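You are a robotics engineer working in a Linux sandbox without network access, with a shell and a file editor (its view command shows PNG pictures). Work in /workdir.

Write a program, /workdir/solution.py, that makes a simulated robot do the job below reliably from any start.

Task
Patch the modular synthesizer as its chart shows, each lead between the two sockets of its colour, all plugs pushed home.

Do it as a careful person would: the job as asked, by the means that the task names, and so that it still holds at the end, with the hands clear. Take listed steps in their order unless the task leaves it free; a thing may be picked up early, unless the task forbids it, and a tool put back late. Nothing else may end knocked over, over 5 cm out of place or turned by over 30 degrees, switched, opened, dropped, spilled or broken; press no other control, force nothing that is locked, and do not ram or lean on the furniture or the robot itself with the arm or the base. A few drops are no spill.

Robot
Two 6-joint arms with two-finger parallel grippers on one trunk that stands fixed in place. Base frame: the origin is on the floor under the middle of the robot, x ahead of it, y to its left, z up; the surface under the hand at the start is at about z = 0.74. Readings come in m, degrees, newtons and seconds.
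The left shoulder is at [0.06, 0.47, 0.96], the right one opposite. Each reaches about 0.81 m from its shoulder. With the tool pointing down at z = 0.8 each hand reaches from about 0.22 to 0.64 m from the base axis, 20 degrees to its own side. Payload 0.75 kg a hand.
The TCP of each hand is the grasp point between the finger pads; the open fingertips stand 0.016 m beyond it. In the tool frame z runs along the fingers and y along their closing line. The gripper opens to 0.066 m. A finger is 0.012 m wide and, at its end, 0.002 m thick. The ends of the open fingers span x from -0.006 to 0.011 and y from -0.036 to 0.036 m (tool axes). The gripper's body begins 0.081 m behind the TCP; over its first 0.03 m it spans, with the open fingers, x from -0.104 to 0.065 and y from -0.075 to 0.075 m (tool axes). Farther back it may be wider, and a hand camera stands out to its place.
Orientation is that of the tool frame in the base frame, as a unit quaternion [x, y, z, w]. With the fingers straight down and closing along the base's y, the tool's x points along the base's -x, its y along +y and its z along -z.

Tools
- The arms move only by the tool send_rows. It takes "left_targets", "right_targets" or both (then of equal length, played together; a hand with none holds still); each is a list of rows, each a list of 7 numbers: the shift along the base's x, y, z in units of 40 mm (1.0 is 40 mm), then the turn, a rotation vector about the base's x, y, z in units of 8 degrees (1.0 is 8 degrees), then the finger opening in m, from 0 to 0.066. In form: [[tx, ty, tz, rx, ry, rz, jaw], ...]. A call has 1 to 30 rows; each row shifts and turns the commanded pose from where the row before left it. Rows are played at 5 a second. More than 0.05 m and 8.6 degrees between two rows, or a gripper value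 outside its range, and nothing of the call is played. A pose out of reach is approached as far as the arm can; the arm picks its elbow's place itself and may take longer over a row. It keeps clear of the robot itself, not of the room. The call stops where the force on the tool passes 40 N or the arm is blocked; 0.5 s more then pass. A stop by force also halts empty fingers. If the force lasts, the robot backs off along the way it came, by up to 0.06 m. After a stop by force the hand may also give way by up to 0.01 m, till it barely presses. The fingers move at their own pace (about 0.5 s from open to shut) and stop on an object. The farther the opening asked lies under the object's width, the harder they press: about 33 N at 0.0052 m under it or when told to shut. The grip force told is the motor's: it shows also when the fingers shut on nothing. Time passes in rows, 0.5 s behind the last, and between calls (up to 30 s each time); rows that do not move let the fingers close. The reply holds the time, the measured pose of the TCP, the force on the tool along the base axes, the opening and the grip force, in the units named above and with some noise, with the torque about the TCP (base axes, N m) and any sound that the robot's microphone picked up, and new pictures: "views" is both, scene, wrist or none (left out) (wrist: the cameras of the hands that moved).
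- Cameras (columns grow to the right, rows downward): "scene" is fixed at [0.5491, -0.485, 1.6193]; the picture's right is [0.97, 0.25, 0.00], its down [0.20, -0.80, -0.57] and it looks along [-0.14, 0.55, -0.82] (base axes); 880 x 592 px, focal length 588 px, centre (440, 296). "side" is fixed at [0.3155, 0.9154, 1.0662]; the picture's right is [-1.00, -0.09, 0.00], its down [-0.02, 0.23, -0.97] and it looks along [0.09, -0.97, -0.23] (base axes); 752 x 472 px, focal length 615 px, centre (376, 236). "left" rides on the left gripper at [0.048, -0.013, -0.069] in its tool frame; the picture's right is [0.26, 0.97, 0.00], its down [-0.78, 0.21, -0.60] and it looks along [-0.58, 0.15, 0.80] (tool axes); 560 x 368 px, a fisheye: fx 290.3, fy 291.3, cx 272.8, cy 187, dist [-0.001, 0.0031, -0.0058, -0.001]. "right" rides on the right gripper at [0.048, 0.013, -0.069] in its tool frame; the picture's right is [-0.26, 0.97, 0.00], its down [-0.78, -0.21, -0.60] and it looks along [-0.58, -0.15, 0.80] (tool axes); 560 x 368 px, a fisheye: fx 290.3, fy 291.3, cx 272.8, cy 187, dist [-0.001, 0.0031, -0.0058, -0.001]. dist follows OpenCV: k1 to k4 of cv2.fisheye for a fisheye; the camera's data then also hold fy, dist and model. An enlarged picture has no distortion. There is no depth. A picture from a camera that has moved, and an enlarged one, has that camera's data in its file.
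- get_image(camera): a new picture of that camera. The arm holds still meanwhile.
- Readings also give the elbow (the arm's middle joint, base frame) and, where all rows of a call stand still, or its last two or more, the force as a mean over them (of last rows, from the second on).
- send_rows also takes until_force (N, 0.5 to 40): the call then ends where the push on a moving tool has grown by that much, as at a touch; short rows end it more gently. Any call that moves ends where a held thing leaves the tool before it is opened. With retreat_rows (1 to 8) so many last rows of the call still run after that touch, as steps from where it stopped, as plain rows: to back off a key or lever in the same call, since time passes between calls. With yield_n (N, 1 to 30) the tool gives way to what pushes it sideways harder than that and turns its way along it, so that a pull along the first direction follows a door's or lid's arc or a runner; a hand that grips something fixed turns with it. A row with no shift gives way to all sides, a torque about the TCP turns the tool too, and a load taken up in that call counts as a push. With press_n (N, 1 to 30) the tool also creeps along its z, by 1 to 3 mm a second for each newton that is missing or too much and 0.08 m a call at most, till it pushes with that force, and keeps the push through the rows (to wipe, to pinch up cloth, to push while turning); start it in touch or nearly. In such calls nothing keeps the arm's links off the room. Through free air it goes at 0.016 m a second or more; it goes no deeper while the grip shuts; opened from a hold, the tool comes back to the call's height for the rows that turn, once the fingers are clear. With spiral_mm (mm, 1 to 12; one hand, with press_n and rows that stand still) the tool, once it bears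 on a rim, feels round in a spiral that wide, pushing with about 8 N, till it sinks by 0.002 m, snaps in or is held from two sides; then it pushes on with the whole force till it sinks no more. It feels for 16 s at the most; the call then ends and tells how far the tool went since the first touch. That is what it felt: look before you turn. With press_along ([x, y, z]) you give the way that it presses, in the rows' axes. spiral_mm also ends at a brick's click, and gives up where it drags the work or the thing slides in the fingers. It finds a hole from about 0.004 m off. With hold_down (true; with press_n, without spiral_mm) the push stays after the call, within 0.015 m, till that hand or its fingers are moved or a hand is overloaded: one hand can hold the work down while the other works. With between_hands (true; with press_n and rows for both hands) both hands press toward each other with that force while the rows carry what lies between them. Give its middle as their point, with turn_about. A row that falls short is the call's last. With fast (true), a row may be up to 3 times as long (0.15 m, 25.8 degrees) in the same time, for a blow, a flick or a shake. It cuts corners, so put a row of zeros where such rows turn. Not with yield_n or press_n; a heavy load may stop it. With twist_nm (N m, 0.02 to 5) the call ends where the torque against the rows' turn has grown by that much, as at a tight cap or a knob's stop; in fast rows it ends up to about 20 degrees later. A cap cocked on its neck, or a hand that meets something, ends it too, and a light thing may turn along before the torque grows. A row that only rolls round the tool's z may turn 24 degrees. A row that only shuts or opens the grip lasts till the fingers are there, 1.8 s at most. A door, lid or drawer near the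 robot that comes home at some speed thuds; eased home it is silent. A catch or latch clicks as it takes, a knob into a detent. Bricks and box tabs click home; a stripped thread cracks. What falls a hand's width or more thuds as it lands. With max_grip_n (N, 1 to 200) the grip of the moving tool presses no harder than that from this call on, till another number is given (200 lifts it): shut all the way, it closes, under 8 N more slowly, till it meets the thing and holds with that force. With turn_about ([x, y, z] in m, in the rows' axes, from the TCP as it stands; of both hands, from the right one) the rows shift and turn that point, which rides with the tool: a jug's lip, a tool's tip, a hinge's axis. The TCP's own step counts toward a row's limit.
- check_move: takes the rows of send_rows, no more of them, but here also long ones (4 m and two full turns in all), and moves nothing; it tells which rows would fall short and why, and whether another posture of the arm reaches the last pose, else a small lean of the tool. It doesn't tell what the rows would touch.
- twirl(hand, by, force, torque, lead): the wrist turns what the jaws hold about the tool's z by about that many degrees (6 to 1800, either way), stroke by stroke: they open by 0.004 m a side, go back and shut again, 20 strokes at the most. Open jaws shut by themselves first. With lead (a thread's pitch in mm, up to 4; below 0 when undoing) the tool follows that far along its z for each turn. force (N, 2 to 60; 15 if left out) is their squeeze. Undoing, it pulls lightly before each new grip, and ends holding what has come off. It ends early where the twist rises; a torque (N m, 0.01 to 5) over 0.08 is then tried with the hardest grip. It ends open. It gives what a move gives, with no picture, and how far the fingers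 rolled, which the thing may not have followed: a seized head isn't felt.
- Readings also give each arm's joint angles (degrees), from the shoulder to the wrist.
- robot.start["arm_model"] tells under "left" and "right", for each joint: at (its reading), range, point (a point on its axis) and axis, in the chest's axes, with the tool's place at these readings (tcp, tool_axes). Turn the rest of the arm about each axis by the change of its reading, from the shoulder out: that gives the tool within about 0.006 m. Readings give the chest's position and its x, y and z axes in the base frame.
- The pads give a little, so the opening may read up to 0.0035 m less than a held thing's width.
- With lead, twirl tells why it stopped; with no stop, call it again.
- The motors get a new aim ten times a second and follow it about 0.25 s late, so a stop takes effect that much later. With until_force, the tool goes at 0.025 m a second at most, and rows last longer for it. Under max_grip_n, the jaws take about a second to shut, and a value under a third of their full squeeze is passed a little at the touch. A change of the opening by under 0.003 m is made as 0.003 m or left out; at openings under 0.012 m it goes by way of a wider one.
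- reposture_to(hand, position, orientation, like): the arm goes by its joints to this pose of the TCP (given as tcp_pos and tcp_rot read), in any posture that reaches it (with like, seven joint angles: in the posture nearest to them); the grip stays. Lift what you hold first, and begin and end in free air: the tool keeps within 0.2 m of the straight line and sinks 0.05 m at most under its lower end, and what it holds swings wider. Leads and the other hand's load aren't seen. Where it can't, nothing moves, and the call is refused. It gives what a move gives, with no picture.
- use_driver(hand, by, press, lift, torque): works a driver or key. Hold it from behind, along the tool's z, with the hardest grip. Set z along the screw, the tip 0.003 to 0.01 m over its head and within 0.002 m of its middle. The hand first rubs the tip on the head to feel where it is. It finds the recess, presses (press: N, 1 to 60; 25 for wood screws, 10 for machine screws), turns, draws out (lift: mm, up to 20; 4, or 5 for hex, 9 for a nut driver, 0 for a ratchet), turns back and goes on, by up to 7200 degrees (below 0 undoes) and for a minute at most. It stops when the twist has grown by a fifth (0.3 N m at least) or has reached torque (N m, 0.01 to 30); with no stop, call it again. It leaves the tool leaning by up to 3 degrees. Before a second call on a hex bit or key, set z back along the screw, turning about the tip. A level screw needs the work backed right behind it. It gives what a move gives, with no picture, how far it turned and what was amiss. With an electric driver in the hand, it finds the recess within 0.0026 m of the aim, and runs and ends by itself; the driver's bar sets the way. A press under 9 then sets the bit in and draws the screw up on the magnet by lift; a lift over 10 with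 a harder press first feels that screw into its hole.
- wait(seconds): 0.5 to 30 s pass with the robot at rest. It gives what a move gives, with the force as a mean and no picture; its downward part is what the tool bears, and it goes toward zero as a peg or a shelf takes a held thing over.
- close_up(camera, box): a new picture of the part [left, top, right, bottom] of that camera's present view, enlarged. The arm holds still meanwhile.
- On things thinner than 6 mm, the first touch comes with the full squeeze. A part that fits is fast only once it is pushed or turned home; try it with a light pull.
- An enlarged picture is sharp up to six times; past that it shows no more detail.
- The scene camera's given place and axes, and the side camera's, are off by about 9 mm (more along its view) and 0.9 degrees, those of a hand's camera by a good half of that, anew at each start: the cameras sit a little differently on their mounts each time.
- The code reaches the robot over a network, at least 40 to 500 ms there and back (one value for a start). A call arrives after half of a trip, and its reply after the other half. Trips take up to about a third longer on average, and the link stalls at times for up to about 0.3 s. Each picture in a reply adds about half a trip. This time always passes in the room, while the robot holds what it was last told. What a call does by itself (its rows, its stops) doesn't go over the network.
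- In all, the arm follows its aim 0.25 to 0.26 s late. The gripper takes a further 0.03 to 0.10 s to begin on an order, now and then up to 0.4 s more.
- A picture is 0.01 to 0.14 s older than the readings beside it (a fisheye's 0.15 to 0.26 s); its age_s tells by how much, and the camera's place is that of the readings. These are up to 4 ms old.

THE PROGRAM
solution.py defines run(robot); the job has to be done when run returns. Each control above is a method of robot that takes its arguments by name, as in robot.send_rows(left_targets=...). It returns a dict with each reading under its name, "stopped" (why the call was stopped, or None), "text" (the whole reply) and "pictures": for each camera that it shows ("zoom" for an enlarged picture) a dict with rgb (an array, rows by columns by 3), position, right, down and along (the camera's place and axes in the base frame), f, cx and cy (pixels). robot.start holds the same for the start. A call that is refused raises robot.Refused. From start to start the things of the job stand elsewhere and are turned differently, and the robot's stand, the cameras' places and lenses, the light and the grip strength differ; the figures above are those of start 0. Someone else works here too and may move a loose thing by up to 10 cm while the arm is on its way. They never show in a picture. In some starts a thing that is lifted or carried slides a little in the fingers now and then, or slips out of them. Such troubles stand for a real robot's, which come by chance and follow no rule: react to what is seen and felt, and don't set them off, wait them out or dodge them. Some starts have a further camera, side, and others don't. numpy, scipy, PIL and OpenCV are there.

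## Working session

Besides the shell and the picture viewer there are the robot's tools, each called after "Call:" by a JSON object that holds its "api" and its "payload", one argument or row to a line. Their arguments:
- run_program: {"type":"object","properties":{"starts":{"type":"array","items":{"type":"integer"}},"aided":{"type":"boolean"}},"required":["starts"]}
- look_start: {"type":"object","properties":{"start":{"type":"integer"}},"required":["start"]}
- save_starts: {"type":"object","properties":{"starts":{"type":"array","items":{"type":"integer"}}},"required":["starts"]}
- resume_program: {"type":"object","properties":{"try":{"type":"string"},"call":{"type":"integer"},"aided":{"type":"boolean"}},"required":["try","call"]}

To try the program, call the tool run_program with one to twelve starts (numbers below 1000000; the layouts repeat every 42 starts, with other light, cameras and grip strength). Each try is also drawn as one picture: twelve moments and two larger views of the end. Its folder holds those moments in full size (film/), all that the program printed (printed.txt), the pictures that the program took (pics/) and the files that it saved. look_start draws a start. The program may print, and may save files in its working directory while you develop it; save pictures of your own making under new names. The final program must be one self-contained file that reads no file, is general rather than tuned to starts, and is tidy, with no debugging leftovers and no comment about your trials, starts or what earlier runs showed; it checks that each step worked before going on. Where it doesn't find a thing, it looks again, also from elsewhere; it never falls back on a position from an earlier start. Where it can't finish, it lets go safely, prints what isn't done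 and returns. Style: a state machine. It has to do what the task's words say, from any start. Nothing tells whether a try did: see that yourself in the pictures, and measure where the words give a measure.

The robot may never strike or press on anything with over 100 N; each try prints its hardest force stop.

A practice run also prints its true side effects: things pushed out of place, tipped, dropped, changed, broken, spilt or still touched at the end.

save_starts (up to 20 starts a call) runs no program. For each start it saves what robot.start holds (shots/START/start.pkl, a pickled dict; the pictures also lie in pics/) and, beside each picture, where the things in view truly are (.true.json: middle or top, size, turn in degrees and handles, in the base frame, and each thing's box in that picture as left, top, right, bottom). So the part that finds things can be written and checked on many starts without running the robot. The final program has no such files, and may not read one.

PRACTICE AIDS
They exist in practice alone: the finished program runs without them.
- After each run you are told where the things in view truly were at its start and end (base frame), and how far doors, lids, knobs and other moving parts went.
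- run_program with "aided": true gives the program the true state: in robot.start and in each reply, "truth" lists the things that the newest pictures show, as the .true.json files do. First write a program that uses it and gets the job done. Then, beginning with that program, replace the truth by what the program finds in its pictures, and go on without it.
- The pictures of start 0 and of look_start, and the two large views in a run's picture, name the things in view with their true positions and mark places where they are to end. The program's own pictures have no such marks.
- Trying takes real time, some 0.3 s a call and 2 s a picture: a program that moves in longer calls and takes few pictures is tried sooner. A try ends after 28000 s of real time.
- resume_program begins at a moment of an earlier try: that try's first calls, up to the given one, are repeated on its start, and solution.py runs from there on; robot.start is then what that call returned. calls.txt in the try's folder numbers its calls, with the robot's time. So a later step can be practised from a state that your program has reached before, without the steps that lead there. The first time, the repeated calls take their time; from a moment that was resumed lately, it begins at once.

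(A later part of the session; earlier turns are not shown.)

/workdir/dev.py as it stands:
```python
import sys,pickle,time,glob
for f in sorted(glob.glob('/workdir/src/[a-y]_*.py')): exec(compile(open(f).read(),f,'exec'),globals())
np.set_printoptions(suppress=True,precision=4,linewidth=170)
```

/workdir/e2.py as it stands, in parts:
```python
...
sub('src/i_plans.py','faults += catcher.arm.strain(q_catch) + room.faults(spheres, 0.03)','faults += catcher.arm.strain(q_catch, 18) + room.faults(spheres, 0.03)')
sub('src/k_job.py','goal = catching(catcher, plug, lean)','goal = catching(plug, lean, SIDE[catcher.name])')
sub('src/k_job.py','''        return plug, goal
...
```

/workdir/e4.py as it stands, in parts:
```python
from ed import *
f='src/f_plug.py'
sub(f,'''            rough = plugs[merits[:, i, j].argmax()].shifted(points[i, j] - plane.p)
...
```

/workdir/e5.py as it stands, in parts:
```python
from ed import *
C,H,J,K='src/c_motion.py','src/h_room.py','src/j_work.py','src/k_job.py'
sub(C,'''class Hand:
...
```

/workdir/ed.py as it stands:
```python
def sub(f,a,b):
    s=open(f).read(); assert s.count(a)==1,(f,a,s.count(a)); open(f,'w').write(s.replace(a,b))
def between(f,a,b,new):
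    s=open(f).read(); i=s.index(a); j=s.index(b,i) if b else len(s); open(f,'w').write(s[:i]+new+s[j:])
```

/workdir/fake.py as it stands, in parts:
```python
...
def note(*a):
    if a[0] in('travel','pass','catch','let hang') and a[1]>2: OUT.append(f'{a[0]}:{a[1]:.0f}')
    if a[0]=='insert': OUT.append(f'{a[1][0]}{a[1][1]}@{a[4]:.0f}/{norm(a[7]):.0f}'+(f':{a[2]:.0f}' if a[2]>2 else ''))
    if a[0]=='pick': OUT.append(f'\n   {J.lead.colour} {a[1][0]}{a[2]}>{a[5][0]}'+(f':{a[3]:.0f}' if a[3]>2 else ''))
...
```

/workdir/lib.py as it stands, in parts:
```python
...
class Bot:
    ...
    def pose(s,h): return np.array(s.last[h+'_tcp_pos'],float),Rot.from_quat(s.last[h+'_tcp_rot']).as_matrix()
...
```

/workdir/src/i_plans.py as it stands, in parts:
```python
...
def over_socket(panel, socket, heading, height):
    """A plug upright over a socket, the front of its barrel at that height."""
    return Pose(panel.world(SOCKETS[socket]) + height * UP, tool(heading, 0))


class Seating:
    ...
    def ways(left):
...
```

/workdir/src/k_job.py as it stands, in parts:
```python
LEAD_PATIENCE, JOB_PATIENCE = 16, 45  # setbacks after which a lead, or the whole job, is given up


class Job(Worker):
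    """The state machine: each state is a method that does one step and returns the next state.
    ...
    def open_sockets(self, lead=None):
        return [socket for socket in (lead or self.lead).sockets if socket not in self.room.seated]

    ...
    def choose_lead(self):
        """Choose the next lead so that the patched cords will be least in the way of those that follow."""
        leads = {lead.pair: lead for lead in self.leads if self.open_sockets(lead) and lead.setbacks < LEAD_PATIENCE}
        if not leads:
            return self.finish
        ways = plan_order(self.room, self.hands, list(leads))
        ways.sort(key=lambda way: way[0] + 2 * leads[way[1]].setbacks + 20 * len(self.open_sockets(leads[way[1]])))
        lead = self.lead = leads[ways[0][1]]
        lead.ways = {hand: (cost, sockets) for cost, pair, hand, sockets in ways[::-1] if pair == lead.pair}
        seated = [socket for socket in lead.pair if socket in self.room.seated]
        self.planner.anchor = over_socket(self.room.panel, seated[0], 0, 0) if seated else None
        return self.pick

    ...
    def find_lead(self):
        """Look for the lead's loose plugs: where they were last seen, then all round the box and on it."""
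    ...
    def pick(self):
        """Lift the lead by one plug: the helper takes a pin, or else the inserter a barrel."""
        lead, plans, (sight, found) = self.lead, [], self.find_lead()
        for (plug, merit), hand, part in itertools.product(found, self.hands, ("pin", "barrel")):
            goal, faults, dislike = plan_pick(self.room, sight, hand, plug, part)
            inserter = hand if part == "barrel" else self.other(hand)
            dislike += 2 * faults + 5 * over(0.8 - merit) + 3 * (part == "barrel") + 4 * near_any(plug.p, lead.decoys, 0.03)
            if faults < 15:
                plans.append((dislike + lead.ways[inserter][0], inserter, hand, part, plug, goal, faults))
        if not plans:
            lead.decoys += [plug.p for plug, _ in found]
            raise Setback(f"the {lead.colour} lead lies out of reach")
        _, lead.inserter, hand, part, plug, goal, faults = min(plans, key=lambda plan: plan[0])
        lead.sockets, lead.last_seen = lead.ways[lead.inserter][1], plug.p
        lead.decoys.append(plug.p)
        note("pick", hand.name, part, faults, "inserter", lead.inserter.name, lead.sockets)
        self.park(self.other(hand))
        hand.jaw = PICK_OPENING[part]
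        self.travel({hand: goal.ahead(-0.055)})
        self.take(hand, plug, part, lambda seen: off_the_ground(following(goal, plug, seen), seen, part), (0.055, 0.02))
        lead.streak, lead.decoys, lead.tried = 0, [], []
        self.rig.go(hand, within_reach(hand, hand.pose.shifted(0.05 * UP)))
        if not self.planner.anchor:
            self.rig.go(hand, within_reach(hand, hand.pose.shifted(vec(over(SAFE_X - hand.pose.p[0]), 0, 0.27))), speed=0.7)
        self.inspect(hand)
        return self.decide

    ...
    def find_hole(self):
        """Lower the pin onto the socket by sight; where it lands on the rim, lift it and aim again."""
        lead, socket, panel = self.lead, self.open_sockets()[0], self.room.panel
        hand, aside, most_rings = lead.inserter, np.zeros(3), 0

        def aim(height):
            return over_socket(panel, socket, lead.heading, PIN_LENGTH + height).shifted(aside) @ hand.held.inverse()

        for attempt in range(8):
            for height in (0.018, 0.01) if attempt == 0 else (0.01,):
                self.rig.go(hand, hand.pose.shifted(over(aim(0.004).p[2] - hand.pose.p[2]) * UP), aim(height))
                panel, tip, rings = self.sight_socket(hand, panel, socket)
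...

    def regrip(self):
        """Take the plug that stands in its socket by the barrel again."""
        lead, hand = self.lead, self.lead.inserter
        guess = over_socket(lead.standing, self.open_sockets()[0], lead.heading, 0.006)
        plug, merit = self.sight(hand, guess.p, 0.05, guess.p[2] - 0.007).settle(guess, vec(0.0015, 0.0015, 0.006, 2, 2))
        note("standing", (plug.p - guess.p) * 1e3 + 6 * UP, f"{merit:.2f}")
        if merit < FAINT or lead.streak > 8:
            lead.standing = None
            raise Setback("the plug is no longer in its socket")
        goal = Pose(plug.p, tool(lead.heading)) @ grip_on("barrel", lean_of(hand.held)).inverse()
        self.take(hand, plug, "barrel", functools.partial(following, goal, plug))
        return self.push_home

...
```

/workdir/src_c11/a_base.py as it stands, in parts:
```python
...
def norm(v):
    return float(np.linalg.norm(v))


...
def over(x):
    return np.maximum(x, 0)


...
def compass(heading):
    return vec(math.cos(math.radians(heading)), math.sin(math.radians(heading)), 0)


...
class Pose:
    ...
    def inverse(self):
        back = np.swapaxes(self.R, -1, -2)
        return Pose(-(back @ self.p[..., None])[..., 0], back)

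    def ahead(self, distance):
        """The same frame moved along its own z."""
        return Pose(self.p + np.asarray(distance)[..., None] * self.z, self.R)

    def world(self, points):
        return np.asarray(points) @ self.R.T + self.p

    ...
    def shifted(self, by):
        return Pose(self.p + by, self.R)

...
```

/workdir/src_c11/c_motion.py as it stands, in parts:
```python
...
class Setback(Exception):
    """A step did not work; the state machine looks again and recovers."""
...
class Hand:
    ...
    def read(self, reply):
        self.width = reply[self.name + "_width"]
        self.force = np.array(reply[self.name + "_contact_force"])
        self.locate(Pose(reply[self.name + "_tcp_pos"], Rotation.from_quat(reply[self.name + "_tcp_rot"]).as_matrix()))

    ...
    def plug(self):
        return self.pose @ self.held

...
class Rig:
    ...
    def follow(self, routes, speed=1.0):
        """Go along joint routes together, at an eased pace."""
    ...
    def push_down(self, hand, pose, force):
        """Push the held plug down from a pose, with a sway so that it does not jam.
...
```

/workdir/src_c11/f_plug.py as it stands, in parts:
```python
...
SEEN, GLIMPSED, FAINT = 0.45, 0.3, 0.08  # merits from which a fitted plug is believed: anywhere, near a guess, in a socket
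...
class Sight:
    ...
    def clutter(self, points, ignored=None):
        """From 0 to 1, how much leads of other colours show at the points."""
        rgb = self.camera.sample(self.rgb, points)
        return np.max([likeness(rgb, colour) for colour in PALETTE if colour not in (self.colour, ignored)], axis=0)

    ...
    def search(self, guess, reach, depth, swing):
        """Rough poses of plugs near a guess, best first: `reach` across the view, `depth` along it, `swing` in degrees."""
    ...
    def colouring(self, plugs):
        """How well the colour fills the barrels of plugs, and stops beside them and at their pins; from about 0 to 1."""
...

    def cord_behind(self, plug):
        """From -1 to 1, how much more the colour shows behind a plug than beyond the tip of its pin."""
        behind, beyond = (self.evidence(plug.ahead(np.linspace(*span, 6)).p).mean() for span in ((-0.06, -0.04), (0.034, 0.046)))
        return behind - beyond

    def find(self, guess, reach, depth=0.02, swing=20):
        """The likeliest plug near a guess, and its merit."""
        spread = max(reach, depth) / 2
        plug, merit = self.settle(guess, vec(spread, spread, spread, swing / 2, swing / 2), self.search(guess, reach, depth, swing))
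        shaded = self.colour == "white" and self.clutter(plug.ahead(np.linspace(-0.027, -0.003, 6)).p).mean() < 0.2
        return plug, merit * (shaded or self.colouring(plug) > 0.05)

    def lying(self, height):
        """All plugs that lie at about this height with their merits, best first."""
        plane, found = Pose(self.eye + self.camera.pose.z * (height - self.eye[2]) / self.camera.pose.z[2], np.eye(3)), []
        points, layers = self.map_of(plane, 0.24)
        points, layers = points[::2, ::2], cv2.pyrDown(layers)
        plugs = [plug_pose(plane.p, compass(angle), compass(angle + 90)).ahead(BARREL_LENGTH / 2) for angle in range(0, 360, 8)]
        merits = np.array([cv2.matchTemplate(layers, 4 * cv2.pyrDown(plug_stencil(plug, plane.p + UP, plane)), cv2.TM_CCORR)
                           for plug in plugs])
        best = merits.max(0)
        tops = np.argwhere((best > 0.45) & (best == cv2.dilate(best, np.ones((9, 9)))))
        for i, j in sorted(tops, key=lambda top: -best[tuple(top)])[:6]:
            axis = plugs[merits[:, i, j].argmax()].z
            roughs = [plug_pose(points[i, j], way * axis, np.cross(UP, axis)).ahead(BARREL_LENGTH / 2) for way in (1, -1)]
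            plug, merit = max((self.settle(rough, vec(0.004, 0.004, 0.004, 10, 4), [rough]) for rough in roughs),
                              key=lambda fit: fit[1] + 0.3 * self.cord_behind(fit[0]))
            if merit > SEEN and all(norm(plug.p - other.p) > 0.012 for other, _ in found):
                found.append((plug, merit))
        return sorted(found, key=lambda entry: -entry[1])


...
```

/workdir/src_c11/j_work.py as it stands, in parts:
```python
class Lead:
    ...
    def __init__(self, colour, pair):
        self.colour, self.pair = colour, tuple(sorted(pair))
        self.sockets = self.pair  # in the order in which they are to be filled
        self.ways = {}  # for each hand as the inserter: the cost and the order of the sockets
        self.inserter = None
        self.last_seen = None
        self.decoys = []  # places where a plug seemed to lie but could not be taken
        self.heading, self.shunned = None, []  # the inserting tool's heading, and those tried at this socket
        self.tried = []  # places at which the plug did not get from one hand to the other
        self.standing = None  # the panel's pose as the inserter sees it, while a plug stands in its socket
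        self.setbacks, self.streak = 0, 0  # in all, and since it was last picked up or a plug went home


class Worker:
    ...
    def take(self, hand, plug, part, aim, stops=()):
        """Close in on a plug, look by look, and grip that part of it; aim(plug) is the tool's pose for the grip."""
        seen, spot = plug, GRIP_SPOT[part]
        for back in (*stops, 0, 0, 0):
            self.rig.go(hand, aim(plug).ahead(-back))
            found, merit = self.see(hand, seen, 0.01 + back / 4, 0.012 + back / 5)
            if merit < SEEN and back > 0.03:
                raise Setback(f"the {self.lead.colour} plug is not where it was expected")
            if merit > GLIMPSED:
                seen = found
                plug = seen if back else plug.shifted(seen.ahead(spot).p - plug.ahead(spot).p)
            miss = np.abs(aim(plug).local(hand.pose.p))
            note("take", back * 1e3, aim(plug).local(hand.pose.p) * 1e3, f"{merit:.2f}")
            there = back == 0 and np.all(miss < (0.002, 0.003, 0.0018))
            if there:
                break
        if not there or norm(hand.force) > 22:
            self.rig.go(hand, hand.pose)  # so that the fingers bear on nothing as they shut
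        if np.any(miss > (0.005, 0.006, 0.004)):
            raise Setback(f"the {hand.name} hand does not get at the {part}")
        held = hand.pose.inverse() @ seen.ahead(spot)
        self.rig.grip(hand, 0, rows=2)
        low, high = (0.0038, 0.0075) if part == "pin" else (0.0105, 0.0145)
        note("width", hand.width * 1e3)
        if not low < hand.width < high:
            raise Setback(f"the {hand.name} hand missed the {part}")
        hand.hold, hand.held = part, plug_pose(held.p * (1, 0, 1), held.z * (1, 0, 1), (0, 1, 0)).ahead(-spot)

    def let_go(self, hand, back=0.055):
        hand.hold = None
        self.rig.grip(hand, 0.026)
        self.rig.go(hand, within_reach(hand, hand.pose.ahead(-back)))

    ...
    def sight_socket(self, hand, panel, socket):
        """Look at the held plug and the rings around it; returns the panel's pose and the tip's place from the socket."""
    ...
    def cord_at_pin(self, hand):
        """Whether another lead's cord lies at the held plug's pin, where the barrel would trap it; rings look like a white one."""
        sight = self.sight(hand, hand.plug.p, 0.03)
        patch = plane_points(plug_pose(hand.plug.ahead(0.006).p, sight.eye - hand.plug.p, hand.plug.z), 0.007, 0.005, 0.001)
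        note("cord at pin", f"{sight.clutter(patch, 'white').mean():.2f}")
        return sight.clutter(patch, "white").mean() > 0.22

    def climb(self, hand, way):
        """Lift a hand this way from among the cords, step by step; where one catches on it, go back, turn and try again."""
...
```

View /workdir/v/m.png

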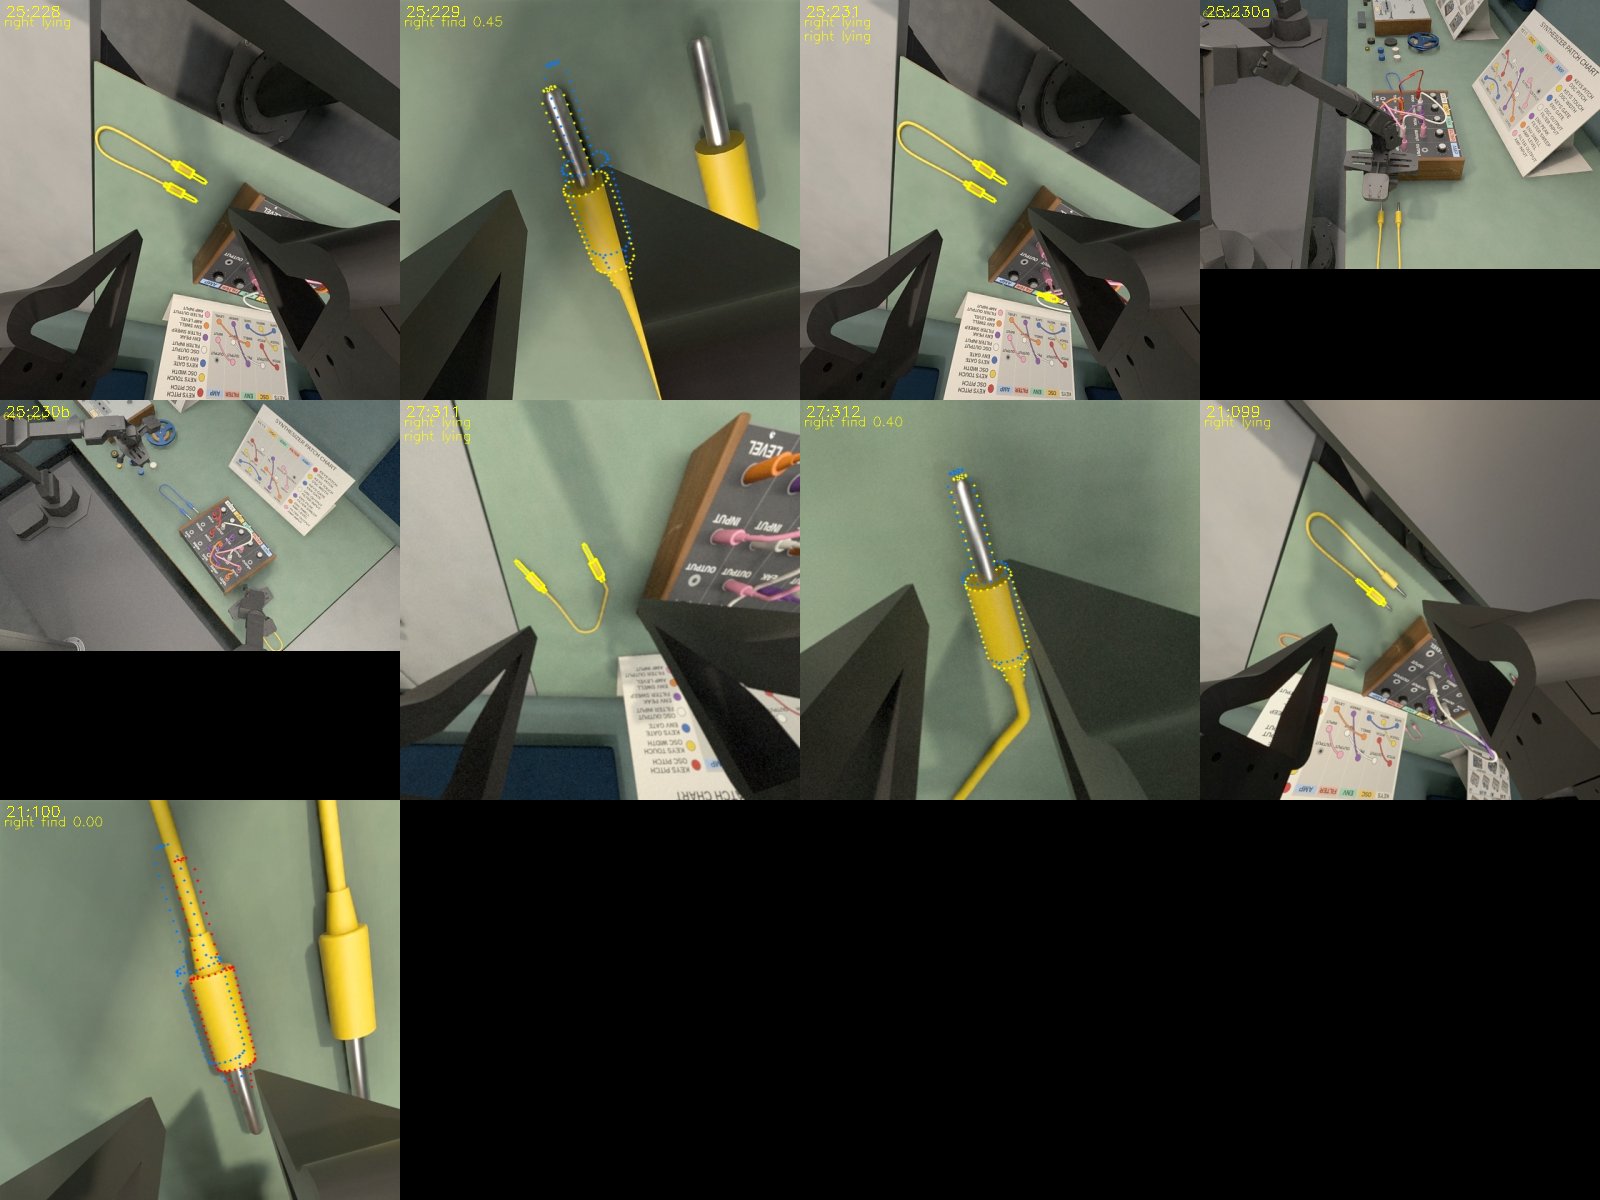

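```bash
cd /workdir && cat > e3.py <<'EOF'
from ed import *
sub('src/f_plug.py','''        shaded = self.colour == "white" and self.clutter(plug.ahead(np.linspace(-0.027, -0.003, 6)).p).mean() < 0.2
        return plug, merit * (shaded or self.colouring(plug) > 0.05)
''','''        return plug, merit * self.coloured(plug)
''')
sub('src/f_plug.py','''    def cord_behind(self, plug):''','''    def coloured(self, plug):
        """Whether a plug has the colour sought; a white one in the shade has none."""
        shaded = self.colour == "white" and self.clutter(plug.ahead(np.linspace(-0.027, -0.003, 6)).p).mean() < 0.2
        return shaded or self.colouring(plug) > 0.05

    def cord_behind(self, plug):''')
sub('src/f_plug.py','if merit > SEEN and all(','if merit > SEEN and self.coloured(plug) and all(')
sub('src/j_work.py','if merit < SEEN and back > 0.03:','if merit < GLIMPSED and back > 0.03:')
sub('src/j_work.py','''        self.decoys = []  # places''','''        self.lifted, self.misses = False, 0  # whether it has been picked up, and the failed tries since
        self.decoys = []  # places''')
sub('src/k_job.py','''        ways.sort(key=lambda way: way[0] + 2 * leads[way[1]].setbacks + 20 * len(self.open_sockets(leads[way[1]])))
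''','''        delays = {pair: 2 * lead.misses - 8 * lead.lifted + 20 * len(self.open_sockets(lead)) for pair, lead in leads.items()}
        ways.sort(key=lambda way: way[0] + delays[way[1]])
''')
sub('src/k_job.py','''        """Choose the next lead so that the patched cords will be least in the way of those that follow."""
''','''        """Choose the next lead so that the patched cords will be least in the way of those that follow.

        One that was put down or dropped goes first, for it lies on top; one that cannot be picked up goes later.
        """
''')
sub('src/k_job.py','''        lead, plans, (sight, found) = self.lead, [], self.find_lead()
''','''        self.lead.misses += 1
        lead, plans, (sight, found) = self.lead, [], self.find_lead()
''')
sub('src/k_job.py','''        lead.streak, lead.decoys, lead.tried = 0, [], []
''','''        lead.lifted, lead.misses, lead.streak, lead.decoys, lead.tried = True, 0, 0, [], []
''')
EOF
python3 e3.py; cat > t60.py <<'EOF'
"find_hole: sequences of tip readings that did not go straight in"
import glob,re,sys,numpy as np
for run in sys.argv[1:]:
  for f in sorted(glob.glob(f'runs/{run}*/notes.txt')):
    for blk in re.split(r'\n(?=\d+ )',open(f).read()):
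        h=blk.split('\n')[0].split()
        if h[1]!='find_hole': continue
        T=[np.array(t.split(),float) for t in re.findall(r'tip \[(.*?)\]',blk)]; e=re.search(r'!! \d+ find_hole: (.*)',blk)
        z=np.array([t[2] for t in T])
        if len(z)>2 and (np.diff(z)[1:]>3).any() or e: print(f[7:16],h[0],' '.join(f'({t[0]:.1f},{t[1]:.1f},{t[2]:.0f})' if t[2]<7 else '|' for t in T).replace('| |','|')[:330],e[1][-20:] if e else '')
EOF
python3 t60.py 033 | head -70
```

```text
3_start16 72 | (-1.0,-1.1,-3) (-1.3,-1.1,-6) (-1.1,-1.0,-10) (-1.0,-1.0,-10) (-2.0,-1.9,-1) (-1.3,-1.1,-5) (-0.9,-0.8,-11) (-0.8,-0.7,-15) 
3_start16 307 | (14.2,12.4,-0) (0.5,5.3,5) (-1.7,0.9,-7) (-2.2,1.1,-13) 
3_start16 458 | (0.2,0.9,-0) (0.2,1.0,-0) (-0.8,-2.3,4) (-0.6,-0.5,-6) (-0.3,-0.2,-14) 
3_start21 85 | (-0.4,0.6,-5) (-0.2,0.2,-10) (-0.2,0.0,-10) (-1.2,0.5,2) (-0.6,0.3,-5) (0.0,-0.0,-11) (-0.1,-0.1,-11) (-0.3,0.3,1) (-0.6,0.7,-7) (-0.5,0.4,-14) 
3_start21 151 | (0.7,-0.3,0) (0.6,-0.2,0) (-2.5,1.2,5) (-0.3,1.1,-4) (-0.2,1.1,-8) (-0.3,1.1,-8) (-0.3,0.5,2) (-0.2,0.9,-8) (-0.4,1.2,-16) 
3_start21 536 | (-0.5,0.6,-5) (-0.5,0.7,-10) (-0.6,0.8,-11) (2.5,2.8,6) (2.3,1.4,0) (-2.5,1.5,4) (-0.5,0.5,-5) (-0.3,0.1,-11) 
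3_start22 116 | (0.7,0.1,-0) (0.8,0.2,-1) (-1.0,0.2,6) (-0.7,-0.5,-8) (-0.6,-0.6,-14) 
3_start22 190 | (-1.7,2.0,-0) | (-0.1,0.2,-5) (0.2,0.2,-12) 
3_start22 348 | (-1.1,-1.3,-4) (-2.7,-3.1,-13) ed its limit at 40 N
3_start22 862 | (-0.4,0.2,-6) (-0.4,0.3,-8) (-0.5,0.3,-9) (-0.3,-0.0,-7) (-0.4,0.1,-8) (-0.7,2.7,5) (-1.0,1.0,-8) (-0.9,1.0,-13) 
3_start22 942 | (-0.3,-0.5,2) (3.9,0.7,-6) (-0.7,1.9,-0) (-0.2,0.8,-3) (6.8,0.9,-4) (-0.2,5.1,-5) (1.7,3.9,-5) (-3.2,4.5,-6) (-5.8,-2.2,-5) (-2.6,2.4,-5) (-3.2,-2.4,-4) | (-2.3,-1.8,-3) (1.5,-2.2,-3) (-3.8,1.7,-3) (-3.5,0.9,-3) (-1.4,1.3,6) (0.7,0.1,-2) (5.4,0.2,-4) es not find the hole
3_start22 1016 | (-0.5,-0.8,6) (0.2,-0.3,-1) (1.0,-0.4,-2) (-1.1,1.8,-1) (-0.7,1.7,-2) (-2.4,3.0,-2) (-1.4,2.7,-2) (-2.5,3.3,-2) (-0.9,0.3,-1) (-1.7,0.6,-1) (-0.6,-0.4,-2) (-1.5,8.8,-3) (-6.5,-3.2,-6) (0.5,-3.6,6) (-2.4,-1.3,-1) (-1.9,1.9,2) (-2.7,0.2,-1) es not find the hole
3_start23 117 | (-0.6,1.0,7) (-0.4,0.5,-4) (-0.3,0.2,-10) (-0.1,-0.1,-11) (-2.2,1.5,2) (0.3,-0.7,-0) (-0.5,0.7,-7) (-0.5,0.4,-11) (-0.6,0.6,-11) (-2.4,1.1,-0) (-2.1,2.9,-4) (-2.3,-0.2,3) (0.0,-4.0,1) | (-2.4,3.2,-7) (0.4,-1.5,1) (-0.4,-0.6,-1) (-0.4,0.7,-6) (-0.5,0.4,-11) (-0.5,0.6,-11) (-1.5,0.5,-0) (-0.5,0.5,-5) (-0.2,-0.0,-11) 
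3_start23 252 | (-1.4,-1.6,7) (-0.3,0.3,-4) (-0.1,0.9,-10) (0.6,-0.2,-11) (-2.2,0.0,4) (0.4,0.5,-3) (-0.4,1.4,-11) (0.4,0.7,-11) (-1.9,0.7,2) (0.9,1.5,-2) (-0.9,-2.4,5) (0.1,-0.3,-8) (0.0,0.7,-16) 
3_start23 405 | (0.0,0.6,-0) (-0.1,0.7,-0) (-0.7,-1.7,6) (-0.4,-0.5,-8) (-0.7,-0.4,-14) 
3_start24 91 | (-0.7,0.3,-5) (-0.6,0.5,-11) (-0.8,0.5,-11) (-1.0,0.1,-2) (-0.8,0.5,-3) (-0.6,0.4,-12) 
3_start24 253 | (-0.2,0.6,1) (-0.3,0.5,1) (-0.5,1.2,6) (1.1,-1.8,-9) (1.7,-3.0,-16) 
3_start24 386 | (0.1,1.7,0) (-2.1,-2.4,5) (-1.0,-0.8,-6) (-0.5,-0.6,-15) 
3_start24 695 | (1.8,-1.8,1) | (-0.6,0.1,-4) (-0.4,0.2,-12) 
3_start25 80 | (-1.5,-0.2,5) (-0.9,0.8,-6) (-0.8,0.4,-10) (-0.6,0.1,-11) (-1.4,0.8,-0) (-0.9,0.6,-8) (-0.9,0.4,-14) 
3_start25 141 | (0.6,0.1,-1) (0.5,0.1,-1) (-0.1,1.7,4) (-0.6,0.4,-5) (-0.7,0.4,-10) (-0.8,0.5,-10) (-2.2,0.3,1) (-0.9,0.8,-5) (-0.7,0.4,-13) 
3_start25 349 | (0.7,0.1,0) (-1.0,-0.8,-8) (-0.9,-0.7,-8) | (-0.1,0.9,-0) (-1.0,-0.7,-8) (-0.6,-0.6,-8) (0.4,-1.0,3) (-0.7,-0.5,-7) (-0.6,-0.6,-8) cannot reach its aim
3_start25 383 | (0.3,-1.3,-5) (0.1,-0.7,-11) (0.2,-0.5,-11) (-0.9,-0.1,2) (0.1,-1.4,-9) (-0.0,-1.4,-16) 
3_start25 598 | (-0.9,0.5,-4) (-1.1,0.4,-10) (-1.1,0.5,-11) (0.4,1.2,1) (-1.1,0.3,-6) (-0.9,0.5,-10) (-1.1,0.5,-10) (-1.7,-0.7,-0) (-0.7,0.5,-6) (-0.8,-0.0,-14) 
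3_start26 110 | (0.1,-0.3,-4) (-0.1,-0.3,-11) (-0.3,-0.5,-12) (-4.1,-1.0,1) (-0.3,-0.4,-5) (-0.3,-0.5,-15) 
3_start26 645 | (0.3,-1.4,-0) (-0.6,0.7,-5) (-0.7,0.8,-9) (-0.9,0.9,-9) (-0.4,0.8,-2) (0.4,-0.4,-1) (0.1,0.9,6) (0.3,0.5,-1) (0.6,0.1,-1) (0.5,1.8,2) (-0.8,-0.5,-1) (-0.8,-0.3,-1) cannot reach its aim
3_start26 941 | (1.1,-0.1,-0) (1.1,-0.3,-0) (0.7,0.6,3) (-0.1,0.6,-7) (-0.1,0.5,-17) 
3_start27 194 | (0.3,-0.9,-4) (0.8,-1.3,-11) (0.8,-1.3,-11) (-1.3,-0.5,2) (0.5,-1.2,-6) (0.8,-1.3,-12) 
3_start27 343 | (-0.8,-0.9,-5) (-1.3,-1.0,-11) (-1.1,-0.7,-11) (-4.3,-3.1,5) (-1.1,-0.8,-7) (-1.0,-0.3,-16) 
3_start27 716 | (0.9,0.2,-1) (-0.7,0.8,-6) (-0.5,0.6,-11) (-0.6,0.7,-11) (1.2,2.6,3) (-0.4,0.2,-8) (-0.7,0.4,-15) 
3_start28 81 | (0.0,-0.6,-0) (-0.0,-0.6,-0) (-0.8,1.4,-1) (-0.4,0.6,-5) (-0.3,0.7,-10) (-0.4,0.7,-11) (-0.8,0.9,2) (2.3,-0.2,1) (-2.0,1.9,5) (-0.1,-0.5,-1) (-0.0,-0.6,-1) (0.0,1.0,5) (0.6,-0.2,-1) (0.6,-0.3,-1) (-1.2,1.6,1) (2.5,1.3,1) (0.1,2.2,2) (1.9,-0.4,0) (-1.6,1.5,4) cannot reach its aim
3_start28 193 | (0.0,-0.8,-0) (-0.2,-0.6,-0) (0.4,1.2,4) (-0.7,0.7,-7) (-0.6,0.5,-11) (-0.6,0.6,-16) 
3_start28 252 | (1.8,0.3,-1) (2.0,-2.2,4) (0.0,-0.2,-12) 
3_start28 385 | (0.5,0.3,-0) (-1.0,-0.8,-7) (-1.2,-0.7,-8) (-1.1,-0.8,-9) (-0.5,-1.1,-1) (-0.5,-0.1,-9) (-0.6,0.1,-17) 
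3_start28 473 | (-0.2,1.6,-2) (0.5,1.2,-3) (-2.1,-1.2,5) (1.7,0.3,-3) (1.4,0.5,-3) (-1.9,0.6,5) (1.0,-0.1,-4) (0.8,-0.1,-13) 
3_start28 806 | (-0.4,0.5,-5) (-0.2,0.5,-11) (-0.3,0.8,-11) (0.5,1.3,6) (-0.4,0.5,-7) (-0.2,0.4,-12) 
3_start29 99 | (-1.2,4.4,1) (-1.1,1.2,-5) (-0.4,0.7,-10) (-0.6,0.9,-10) (-2.3,-1.2,6) (-1.0,1.0,-7) (-0.8,0.9,-9) (-0.9,1.1,-9) (-0.8,1.0,-7) (-0.8,0.9,-8) | (-0.9,0.9,-9) (-0.8,1.0,-9) (-0.7,1.0,-9) (-0.8,1.0,-14) 
3_start29 164 | (-0.9,0.8,-6) (-1.0,0.7,-9) (-1.3,0.8,-9) (-1.1,0.5,-2) (-1.3,0.9,-5) (-1.2,0.8,-14) 
3_start29 321 | (1.3,0.3,-1) (1.3,0.4,-1) (0.9,-1.2,6) (-0.2,-0.1,-4) (0.1,-0.1,-11) (0.2,-0.1,-16) 
3_start29 367 | (0.5,0.1,0) (-0.9,-0.9,-8) (-1.1,-0.9,-8) | (-1.0,-0.6,-6) (-0.9,-0.6,-10) (-1.2,-1.0,-10) (-1.4,-1.6,4) (0.9,1.4,0) (0.8,1.4,0) (-4.5,-5.3,0) (2.3,1.0,1) (-3.0,-3.7,5) (-2.0,-1.3,-8) (-2.3,-1.7,-15) 
3_start49 75 | (0.0,-0.2,-0) (-0.7,-1.0,-7) (-0.5,-0.8,-8) (-1.0,-0.6,-0) (-0.9,-0.8,-7) (-0.5,-0.7,-10) (-0.5,-1.0,-11) (-3.1,-3.1,-2) (-0.6,-1.0,-10) (-0.5,-0.9,-10) (-1.0,-0.4,1) (-0.6,-0.8,-5) (-0.5,-0.8,-10) (-0.5,-0.9,-10) (-2.4,-3.3,-1) (-0.3,-0.6,-9) (-0.2,-0.5,-10) (-0.9,-1.2,-7) (-2.6,-2.9,-8) (-2.9,-0.2,1) (1.0,3.9,1) (-1.4,0.1,3) es not find the hole
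3_start49 170 | (0.5,1.7,1) (-0.2,-1.3,7) (0.4,0.1,-0) (0.0,-0.0,-0) (-1.1,0.2,1) (-1.2,-0.6,-7) (-1.1,-0.4,-12) 
3_start49 220 | (0.4,2.5,1) (0.6,-0.0,6) (-0.3,0.1,-0) (-1.5,-1.2,-8) (-1.4,-1.0,-9) (-1.1,-0.9,-9) (0.1,-1.2,2) (-1.0,-0.6,-8) (-1.1,-0.8,-13) 
3_start49 303 | (-0.3,0.4,-8) (-0.1,0.4,-11) (-0.2,0.4,-11) (-0.1,0.1,-11) (-0.8,0.1,-2) | (-0.2,0.4,-9) (0.1,0.3,-14) 
3_start49 414 | (-2.7,-6.0,0) | (-0.1,-0.3,-5) (-0.5,0.4,-16) 
3_start49 458 | (-0.6,0.6,-4) (-0.4,0.4,-9) (-0.6,0.6,-9) (-0.5,-0.5,0) (-0.6,0.5,-5) (-0.4,0.4,-9) (-0.4,0.4,-9) (-0.4,1.0,-0) (-0.4,0.2,-6) (-0.2,-0.1,-15) 
3_start49 775 | (-0.2,-0.0,-6) (-0.0,0.1,-10) (-0.5,0.2,-10) (-2.1,-0.1,2) (-0.2,0.1,-7) (-0.2,0.2,-15) 
3_start49 819 | (0.6,0.5,-1) (-0.7,0.3,-8) (-0.8,0.3,-10) (-0.5,0.4,-11) (-1.0,0.3,1) (-0.7,0.2,-7) (-0.6,0.1,-14) 
3_start50 495 | | ut of the right hand
3_start50 641 | (-0.3,-0.0,-5) (-0.4,0.2,-11) (-0.6,0.6,-12) (1.0,0.8,4) (0.9,-0.4,-1) (-0.5,0.5,-9) (-0.4,0.4,-11) 
3_start50 708 | (0.4,0.1,-3) (-0.2,0.2,-11) (-0.5,0.2,-11) (-2.9,0.4,-0) (1.2,-0.4,-1) (-2.6,0.9,2) (-0.8,0.3,-5) (-0.4,0.1,-11) (-0.4,0.1,-12) (-0.9,-0.3,2) (-0.3,0.2,-6) (-0.5,-0.1,-11) (-0.5,0.3,-16) 
3_start50 768 | (1.4,-1.6,0) (-2.4,2.6,4) (-0.2,0.1,-6) (-0.4,0.1,-12) 
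```

```bash
cd /workdir && cat t46.py; python3 t46.py 033_start2[1458] | cut -c1-200 | head -64
```

```text
"pushes: table"
from dev import *
import re,sys
class Refused(Exception): pass
for d in sorted(glob.glob(f'runs/{sys.argv[1]}*')):
    L=pickle.load(open(d+'/log.pkl','rb')); byn={n:(name,k,r) for n,name,k,r in L}
    T=open(d+'/notes.txt').read().split('\n')
    for i,l in enumerate(T):
        m=re.match(r'(\d+) push_home (\w+)',l)
        if not m: continue
        n=int(m[1]); j,*_=pickle.load(open(f'{d}/cp/{n}.pkl','rb')); h=j.lead.inserter; s=j.open_sockets()[0]
        P=[]; after=''
        for x in T[i+1:]:
            if not x.startswith('  '): break
            mm=re.search(r'push (\d+) \[(.*)\] (\d)',x)
            if mm: P.append((int(mm[1]),float(mm[2].split()[2]),int(mm[3])))
            if 'after' in x: after=x.split('after')[1]
        F=[byn[n+1+k][2][h.name+'_contact_force'] for k in range(len(P)) if n+1+k in byn]
        reach=norm((h.pose.p-h.arm.shoulder)[:2])
        print(d[9:],n,m[2][:4],h.name[0],s,f'r{reach:.2f} lean{lean_of(h.held):.0f} hd{(j.lead.heading-bearing(h,h.pose.p)):.0f} tilt{degrees_between(h.plug.z,-UP):.1f}','SNAP' if P and P[-1][2] else '----',' '.join(f'{z:.0f}/{f[2]:.0f}' for (a,z,c),f in zip(P,F)),'xy',[round(v) for v in F[-1][:2]] if F else '',after)
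start21 110 whit l (3, 1) r0.59 lean31 hd6 tilt0.7 SNAP 3/6 1/21 xy [-3, 5] 
start21 174 whit l (1, 0) r0.52 lean29 hd-26 tilt0.3 SNAP 2/4 xy [4, -6] 
start21 227 purp r (2, 0) r0.59 lean32 hd75 tilt0.8 SNAP 2/3 xy [-5, -2] 
start21 269 purp r (3, 2) r0.49 lean25 hd1 tilt2.0 SNAP 3/0 -0/19 xy [0, 1] 
start21 352 oran r (2, 1) r0.56 lean30 hd-83 tilt0.4 SNAP 9/10 -1/15 xy [0, -3] 
start21 389 oran r (4, 2) r0.44 lean25 hd-27 tilt0.8 SNAP 10/6 0/4 xy [6, 8] 
start21 508 red l (1, 1) r0.49 lean32 hd-13 tilt0.4 SNAP 8/2 -0/11 xy [2, -4] 
start21 557 red l (0, 0) r0.48 lean37 hd-15 tilt1.1 SNAP 11/9 1/10 xy [4, -4] 
start21 620 yell l (1, 2) r0.46 lean30 hd16 tilt0.6 SNAP 6/4 0/10 xy [3, -4] 
start21 657 yell l (0, 1) r0.45 lean24 hd-12 tilt0.1 SNAP 10/8 1/6 xy [4, -5] 
start21 736 blue l (2, 2) r0.51 lean31 hd63 tilt0.8 SNAP 9/11 -1/11 xy [5, -2] 
start21 773 blue l (0, 2) r0.42 lean23 hd-12 tilt1.0 SNAP 10/8 3/3 -2/14 xy [3, -4] 
start21 844 pink r (3, 0) r0.55 lean31 hd50 tilt1.9 SNAP 4/5 -2/16 xy [-3, 0] 
start21 883 pink r (4, 1) r0.47 lean31 hd48 tilt1.4 SNAP 7/2 1/11 xy [2, 6] 
start24 108 purp l (2, 0) r0.67 lean36 hd1 tilt0.6 SNAP 13/12 10/17 2/15 -1/23 xy [-2, 2] 
start24 149 purp l (3, 2) r0.66 lean27 hd6 tilt0.7 SNAP 11/12 -0/13 xy [0, -1] 
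start24 221 whit r (1, 0) r0.65 lean36 hd-44 tilt1.4 SNAP 1/7 xy [2, -2] 
start24 268 whit r (3, 1) r0.54 lean25 hd77 tilt2.3 ---- 4/16 -3/21 -4/31 xy [-13, -9] 
start24 284 whit r (3, 1) r0.54 lean24 hd77 tilt1.7 ---- 4/17 3/20 1/22 -5/21 xy [-5, -1] 
start24 301 whit r (3, 1) r0.54 lean22 hd77 tilt2.0 SNAP 2/15 xy [-4, -2] 
start24 361 pink r (3, 0) r0.58 lean31 hd65 tilt0.5 SNAP 1/4 xy [0, 4] 
start24 399 pink r (4, 1) r0.51 lean28 hd15 tilt0.3 SNAP 2/1 -0/19 xy [-4, -2] 
start24 498 oran r (2, 1) r0.57 lean31 hd-76 tilt0.3 SNAP 4/7 -1/20 xy [-3, -8] 
start24 538 oran r (4, 2) r0.47 lean31 hd7 tilt1.9 SNAP 10/8 -0/6 xy [6, 5] 
start24 607 red l (1, 1) r0.59 lean31 hd-9 tilt0.2 SNAP 11/11 1/11 -2/19 xy [0, 0] 
start24 645 red l (0, 0) r0.58 lean28 hd-14 tilt0.8 SNAP 10/8 -1/11 xy [4, -4] 
start24 708 yell l (1, 2) r0.56 lean33 hd-1 tilt0.5 SNAP 3/1 -1/18 xy [0, 1] 
start24 745 yell l (0, 1) r0.55 lean25 hd-10 tilt0.9 SNAP 11/10 0/13 xy [2, -3] 
start24 915 blue l (2, 2) r0.61 lean34 hd59 tilt1.0 SNAP 10/8 2/11 -3/17 xy [3, 3] 
start24 953 blue l (0, 2) r0.52 lean23 hd-1 tilt0.1 SNAP 10/8 0/7 -3/19 xy [0, -1] 
start25 97 whit l (3, 1) r0.65 lean32 hd12 tilt0.7 SNAP 6/10 -1/18 xy [-1, 2] 
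start25 164 whit l (1, 0) r0.60 lean30 hd1 tilt0.5 SNAP 6/5 1/17 xy [-1, 0] 
start25 225 purp r (2, 0) r0.58 lean30 hd81 tilt0.6 SNAP -0/8 xy [-4, 1] 
start25 263 purp r (3, 2) r0.48 lean25 hd2 tilt0.4 SNAP 3/2 -1/17 xy [-1, -2] 
start25 320 pink r (3, 0) r0.54 lean30 hd55 tilt0.8 SNAP 1/6 xy [-3, -1] 
start25 400 pink r (4, 1) r0.46 lean38 hd61 tilt1.1 SNAP 4/7 -0/19 xy [-3, 1] 
start25 467 oran r (2, 1) r0.55 lean30 hd-86 tilt1.0 SNAP 9/11 -1/14 xy [-1, -5] 
start25 504 oran r (4, 2) r0.44 lean26 hd-10 tilt2.2 SNAP 9/5 -1/5 xy [5, 6] 
start25 570 red l (0, 0) r0.56 lean33 hd-25 tilt0.5 SNAP 10/11 -1/10 xy [3, -5] 
start25 623 red l (1, 1) r0.57 lean30 hd23 tilt1.3 SNAP 1/4 -4/16 xy [1, 1] 
start25 737 yell l (1, 2) r0.53 lean26 hd20 tilt0.6 SNAP 5/2 -0/17 xy [-2, 1] 
start25 774 yell l (0, 1) r0.53 lean22 hd-24 tilt0.8 SNAP 6/7 0/14 xy [0, -1] 
start25 840 blue l (2, 2) r0.58 lean31 hd57 tilt0.5 SNAP 8/9 -2/13 xy [3, -2] 
start25 877 blue l (0, 2) r0.49 lean24 hd-21 tilt0.2 SNAP 9/7 0/6 -3/18 xy [0, -1] 
start28 165 whit l (3, 1) r0.61 lean30 hd-30 tilt1.4 SNAP 3/6 -0/18 xy [-3, 3] 
start28 210 whit l (1, 0) r0.55 lean28 hd0 tilt1.6 SNAP 1/4 xy [5, -6] 
start28 263 purp r (2, 0) r0.63 lean39 hd62 tilt1.0 SNAP 11/17 -3/16 xy [-4, 0] 
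start28 302 purp r (3, 2) r0.52 lean23 hd10 tilt0.2 SNAP 3/-1 -1/17 xy [-3, -2] 
start28 355 pink r (3, 0) r0.59 lean31 hd63 tilt0.1 SNAP 9/12 -1/16 xy [-3, 0] 
start28 404 pink r (4, 1) r0.51 lean27 hd3 tilt0.3 SNAP 2/2 -1/19 xy [0, -1] 
start28 494 oran r (2, 1) r0.59 lean33 hd-67 tilt0.9 SNAP -0/6 -4/20 xy [-2, -8] 
start28 531 oran r (4, 2) r0.47 lean25 hd-1 tilt0.2 SNAP 10/7 3/9 -3/15 xy [3, 4] 
start28 712 red l (1, 1) r0.51 lean35 hd-11 tilt1.0 SNAP 9/9 -1/11 xy [3, -3] 
start28 751 red l (0, 0) r0.51 lean26 hd-16 tilt0.4 SNAP 9/7 -1/5 xy [9, -9] 
start28 823 yell l (1, 2) r0.48 lean32 hd-10 tilt0.6 SNAP 5/2 -1/14 xy [2, -2] 
start28 860 yell l (0, 1) r0.47 lean24 hd-11 tilt0.5 SNAP 6/4 0/14 xy [0, -1] 
start28 932 blue l (2, 2) r0.53 lean31 hd62 tilt0.7 SNAP 9/11 -2/11 xy [4, 0] 
start28 973 blue l (0, 2) r0.44 lean22 hd1 tilt1.4 SNAP 10/6 3/8 -3/12 xy [5, -4] 
```

```bash
cd /workdir && cat > t61.py <<'EOF'
"find_hole: in-hole and rim readings in the heading's frame"
import glob,re,sys,numpy as np
IN=[];RIM=[];FIRST=[]
for run in sys.argv[1:]:
  for f in sorted(glob.glob(f'runs/{run}*/notes.txt')):
    for blk in re.split(r'\n(?=\d+ )',open(f).read()):
        h=blk.split('\n')[0].split()
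        if h[1]=='insert':
            m=re.search(r'heading (\S+)',blk); hd=np.radians(float(m[1])) if m else 0
        if h[1]!='find_hole': continue
        T=[np.array(t.split(),float) for t in re.findall(r'tip \[(.*?)\]',blk)]
        if len(T)<3: continue
        side=1 if 'held left' in blk else -1
        fr=lambda t:[t[0]*np.cos(hd)+t[1]*np.sin(hd),-t[0]*np.sin(hd)+t[1]*np.cos(hd),t[2],side]
        FIRST.append(fr(T[2]))
        ins=[fr(t) for t in T if -9<t[2]<-3.5 and np.hypot(*t[:2])<3]
        if ins: IN.append(np.mean(ins,0))
        RIM+=[fr(a) for a,b in zip(T,T[1:]) if abs(a[2])<1.6 and abs(b[2]-a[2])<0.8 and np.hypot(*a[:2])<2.5]
for n,A in(('in',IN),('rim',RIM)):
    A=np.array(A)
    for s in(1,-1): B=A[A[:,3]==s]; print(n,s,len(B),B.mean(0).round(2),B.std(0).round(2))
A=np.array(FIRST); print(len(A),'first in',(A[:,2]<-2.5).mean(),'first rim',(abs(A[:,2])<1.5).mean(), 'high',(A[:,2]>1.5).mean())
B=A[A[:,2]>1.5]; print(B.mean(0),B.std(0))
EOF
python3 t61.py 032 033
```

```text
in 1 164 [-0.37 -0.06 -5.66  1.  ] [0.77 0.29 1.18 0.  ]
in -1 120 [-0.6   0.09 -5.77 -1.  ] [0.75 0.23 1.37 0.  ]
rim 1 25 [ 0.19  0.09 -0.3   1.  ] [0.84 0.64 0.64 0.  ]
rim -1 21 [ 0.61 -0.09  0.15 -1.  ] [0.54 0.7  0.54 0.  ]
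320 first in 0.70625 first rim 0.221875 high 0.00625
[ 3.02542274 -1.03300447  4.35       -1.        ] [1.36209557 1.57461572 2.75       0.        ]
```

```bash
cd /workdir && cat > e4.py <<'EOF'
from ed import *
between('src/k_job.py','        hand, aside, most_rings = lead.inserter','    def regrip(self):','''        hand, most_rings = lead.inserter, 0

        def aim(height):
            return over_socket(panel, socket, lead.heading, PIN_LENGTH + height).shifted(aside) @ hand.held.inverse()

        for attempt, aside in enumerate(np.outer(AIM_SHIFTS, compass(lead.heading))):
            for height in (0.018, 0.01) if attempt == 0 else (0.01,):
                self.rig.go(hand, hand.pose.shifted(over(aim(0.004).p[2] - hand.pose.p[2]) * UP), aim(height))
                panel, tip, rings = self.sight_socket(hand, panel, socket)
                most_rings = max(most_rings, rings)
            if most_rings < 0.3:
                self.surveyed = bool(self.room.seated) or lead.streak == 0
                raise Setback("the socket cannot be seen")
            self.rig.go(hand, aim(0.003), aim(-0.005), speed=0.3)
            for _ in range(4):
                above = tip[2]
                panel, tip, _ = self.sight_socket(hand, panel, socket)
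                stuck = tip[2] > above - 0.001
                if norm(tip[:2]) > (0.0035 if tip[2] < -0.002 else 0.0017) or (stuck and tip[2] > -0.0065):
                    break
                if stuck or tip[2] < -0.011:
                    if len(lead.shunned) < 4 and self.cord_at_pin(hand):
                        raise Setback("another cord lies under the plug")
                    lead.standing, lead.streak = panel, 0
                    return self.push_home
                self.rig.go(hand, hand.pose.shifted((-0.016 - tip[2] if tip[2] < -0.003 else -0.005) * UP))
        raise Setback("the pin does not find the hole")

    def push_home(self):
        """Push the plug that stands in its socket till it is heard to snap home, and let go."""
        lead, hand, socket = self.lead, self.lead.inserter, self.open_sockets()[0]
        spot = lead.standing.world(SOCKETS[socket])
        upright = hand.pose.shifted((spot - hand.plug.ahead(-0.02).p) * (1, 1, 0))
        for force in (17, 20, 23, 26, 28, 30):
            if not self.rig.snapped and hand.plug.p[2] > spot[2] - 0.004:
                with contextlib.suppress(Blocked):
                    self.rig.push_down(hand, upright.shifted((hand.pose.p - upright.p) * UP), force)
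                note("push", force, (hand.plug.p - spot) * 1e3, int(self.rig.snapped))
        self.rig.go(hand, hand.pose)
        if not self.rig.snapped:
            if lead.streak < 5:
                self.let_go(hand, 0.03)
                raise Setback("the plug has not snapped home")
            self.proud.append(socket)
        self.room.seated[socket], lead.standing, lead.shunned, lead.streak = lead.colour, None, [], 0
        self.planner.anchor = over_socket(self.room.panel, socket, 0, 0) if self.open_sockets() else None
        self.let_go(hand, 0.03)
        self.climb(hand, -0.1 * hand.pose.z)
        return self.decide

''')
sub('src/k_job.py','''is given up

''','''is given up
AIM_SHIFTS = vec(-5, -12, 2, -5, -18, 9, -12, 2) / 10000  # tries at a hole, along the view, where sight is least sure

''')
EOF
python3 e4.py; grep -n "^6[3-9][0-9] \|^7[0-4][0-9] \|standing\|cord at" runs/033_start29/notes.txt | sed -n '1,200p' | tail -32; ls runs/033_start29/cp | sort -n | tr '\n' ' '
```

```text
177:   104 cord at pin 0.00
218:   126 cord at pin 0.08
267:   151 cord at pin 0.00
323:   185 cord at pin 0.20
346:   197 cord at pin 0.00
407:635 insert red t=1068 real=1773
410:638 find_hole red t=1079 real=1792
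419:   245 cord at pin 0.05
420:647 push_home red t=1084 real=1809
426:656 recover red t=1104 real=1849
427:658 regrip red t=1107 real=1851
428:   247 standing [-0.0 0.5 3.3] 0.63
431:662 push_home red t=1110 real=1859
435:669 recover red t=1122 real=1882
436:671 regrip red t=1125 real=1884
437:   250 standing [-0.1 0.6 3.6] 0.72
442:680 push_home red t=1132 real=1905
449:690 recover red t=1156 real=1956
450:692 regrip red t=1158 real=1958
451:   255 standing [-0.0 0.1 3.4] 0.71
454:696 push_home red t=1161 real=1965
459:704 recover red t=1178 real=1998
460:706 regrip red t=1180 real=2000
461:   258 standing [-0.2 0.2 3.6] 0.70
464:710 push_home red t=1183 real=2010
469:718 recover red t=1199 real=2040
470:720 regrip red t=1201 real=2042
471:   261 standing [-1.2 0.6 3.0] 0.65
474:724 push_home red t=1205 real=2049
478:736 hand_over red t=1225 real=2086
486:748 insert red t=1243 real=2120
498:   274 cord at pin 0.04
0.pkl 15.pkl 36.pkl 39.pkl 57.pkl 64.pkl 80.pkl 96.pkl 99.pkl 132.pkl 142.pkl 159.pkl 164.pkl 181.pkl 191.pkl 204.pkl 223.pkl 227.pkl 236.pkl 247.pkl 263.pkl 268.pkl 277.pkl 288.pkl 302.pkl 317.pkl 321.pkl 338.pkl 348.pkl 361.pkl 367.pkl 402.pkl 413.pkl 426.pkl 440.pkl 454.pkl 474.pkl 478.pkl 489.pkl 499.pkl 511.pkl 516.pkl 525.pkl 536.pkl 550.pkl 564.pkl 583.pkl 610.pkl 612.pkl 635.pkl 638.pkl 647.pkl 656.pkl 658.pkl 662.pkl 669.pkl 671.pkl 680.pkl 690.pkl 692.pkl 696.pkl 704.pkl 706.pkl 710.pkl 718.pkl 720.pkl 724.pkl 736.pkl 748.pkl 753.pkl 762.pkl 773.pkl 788.pkl 809.pkl 835.pkl 854.pkl 
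```

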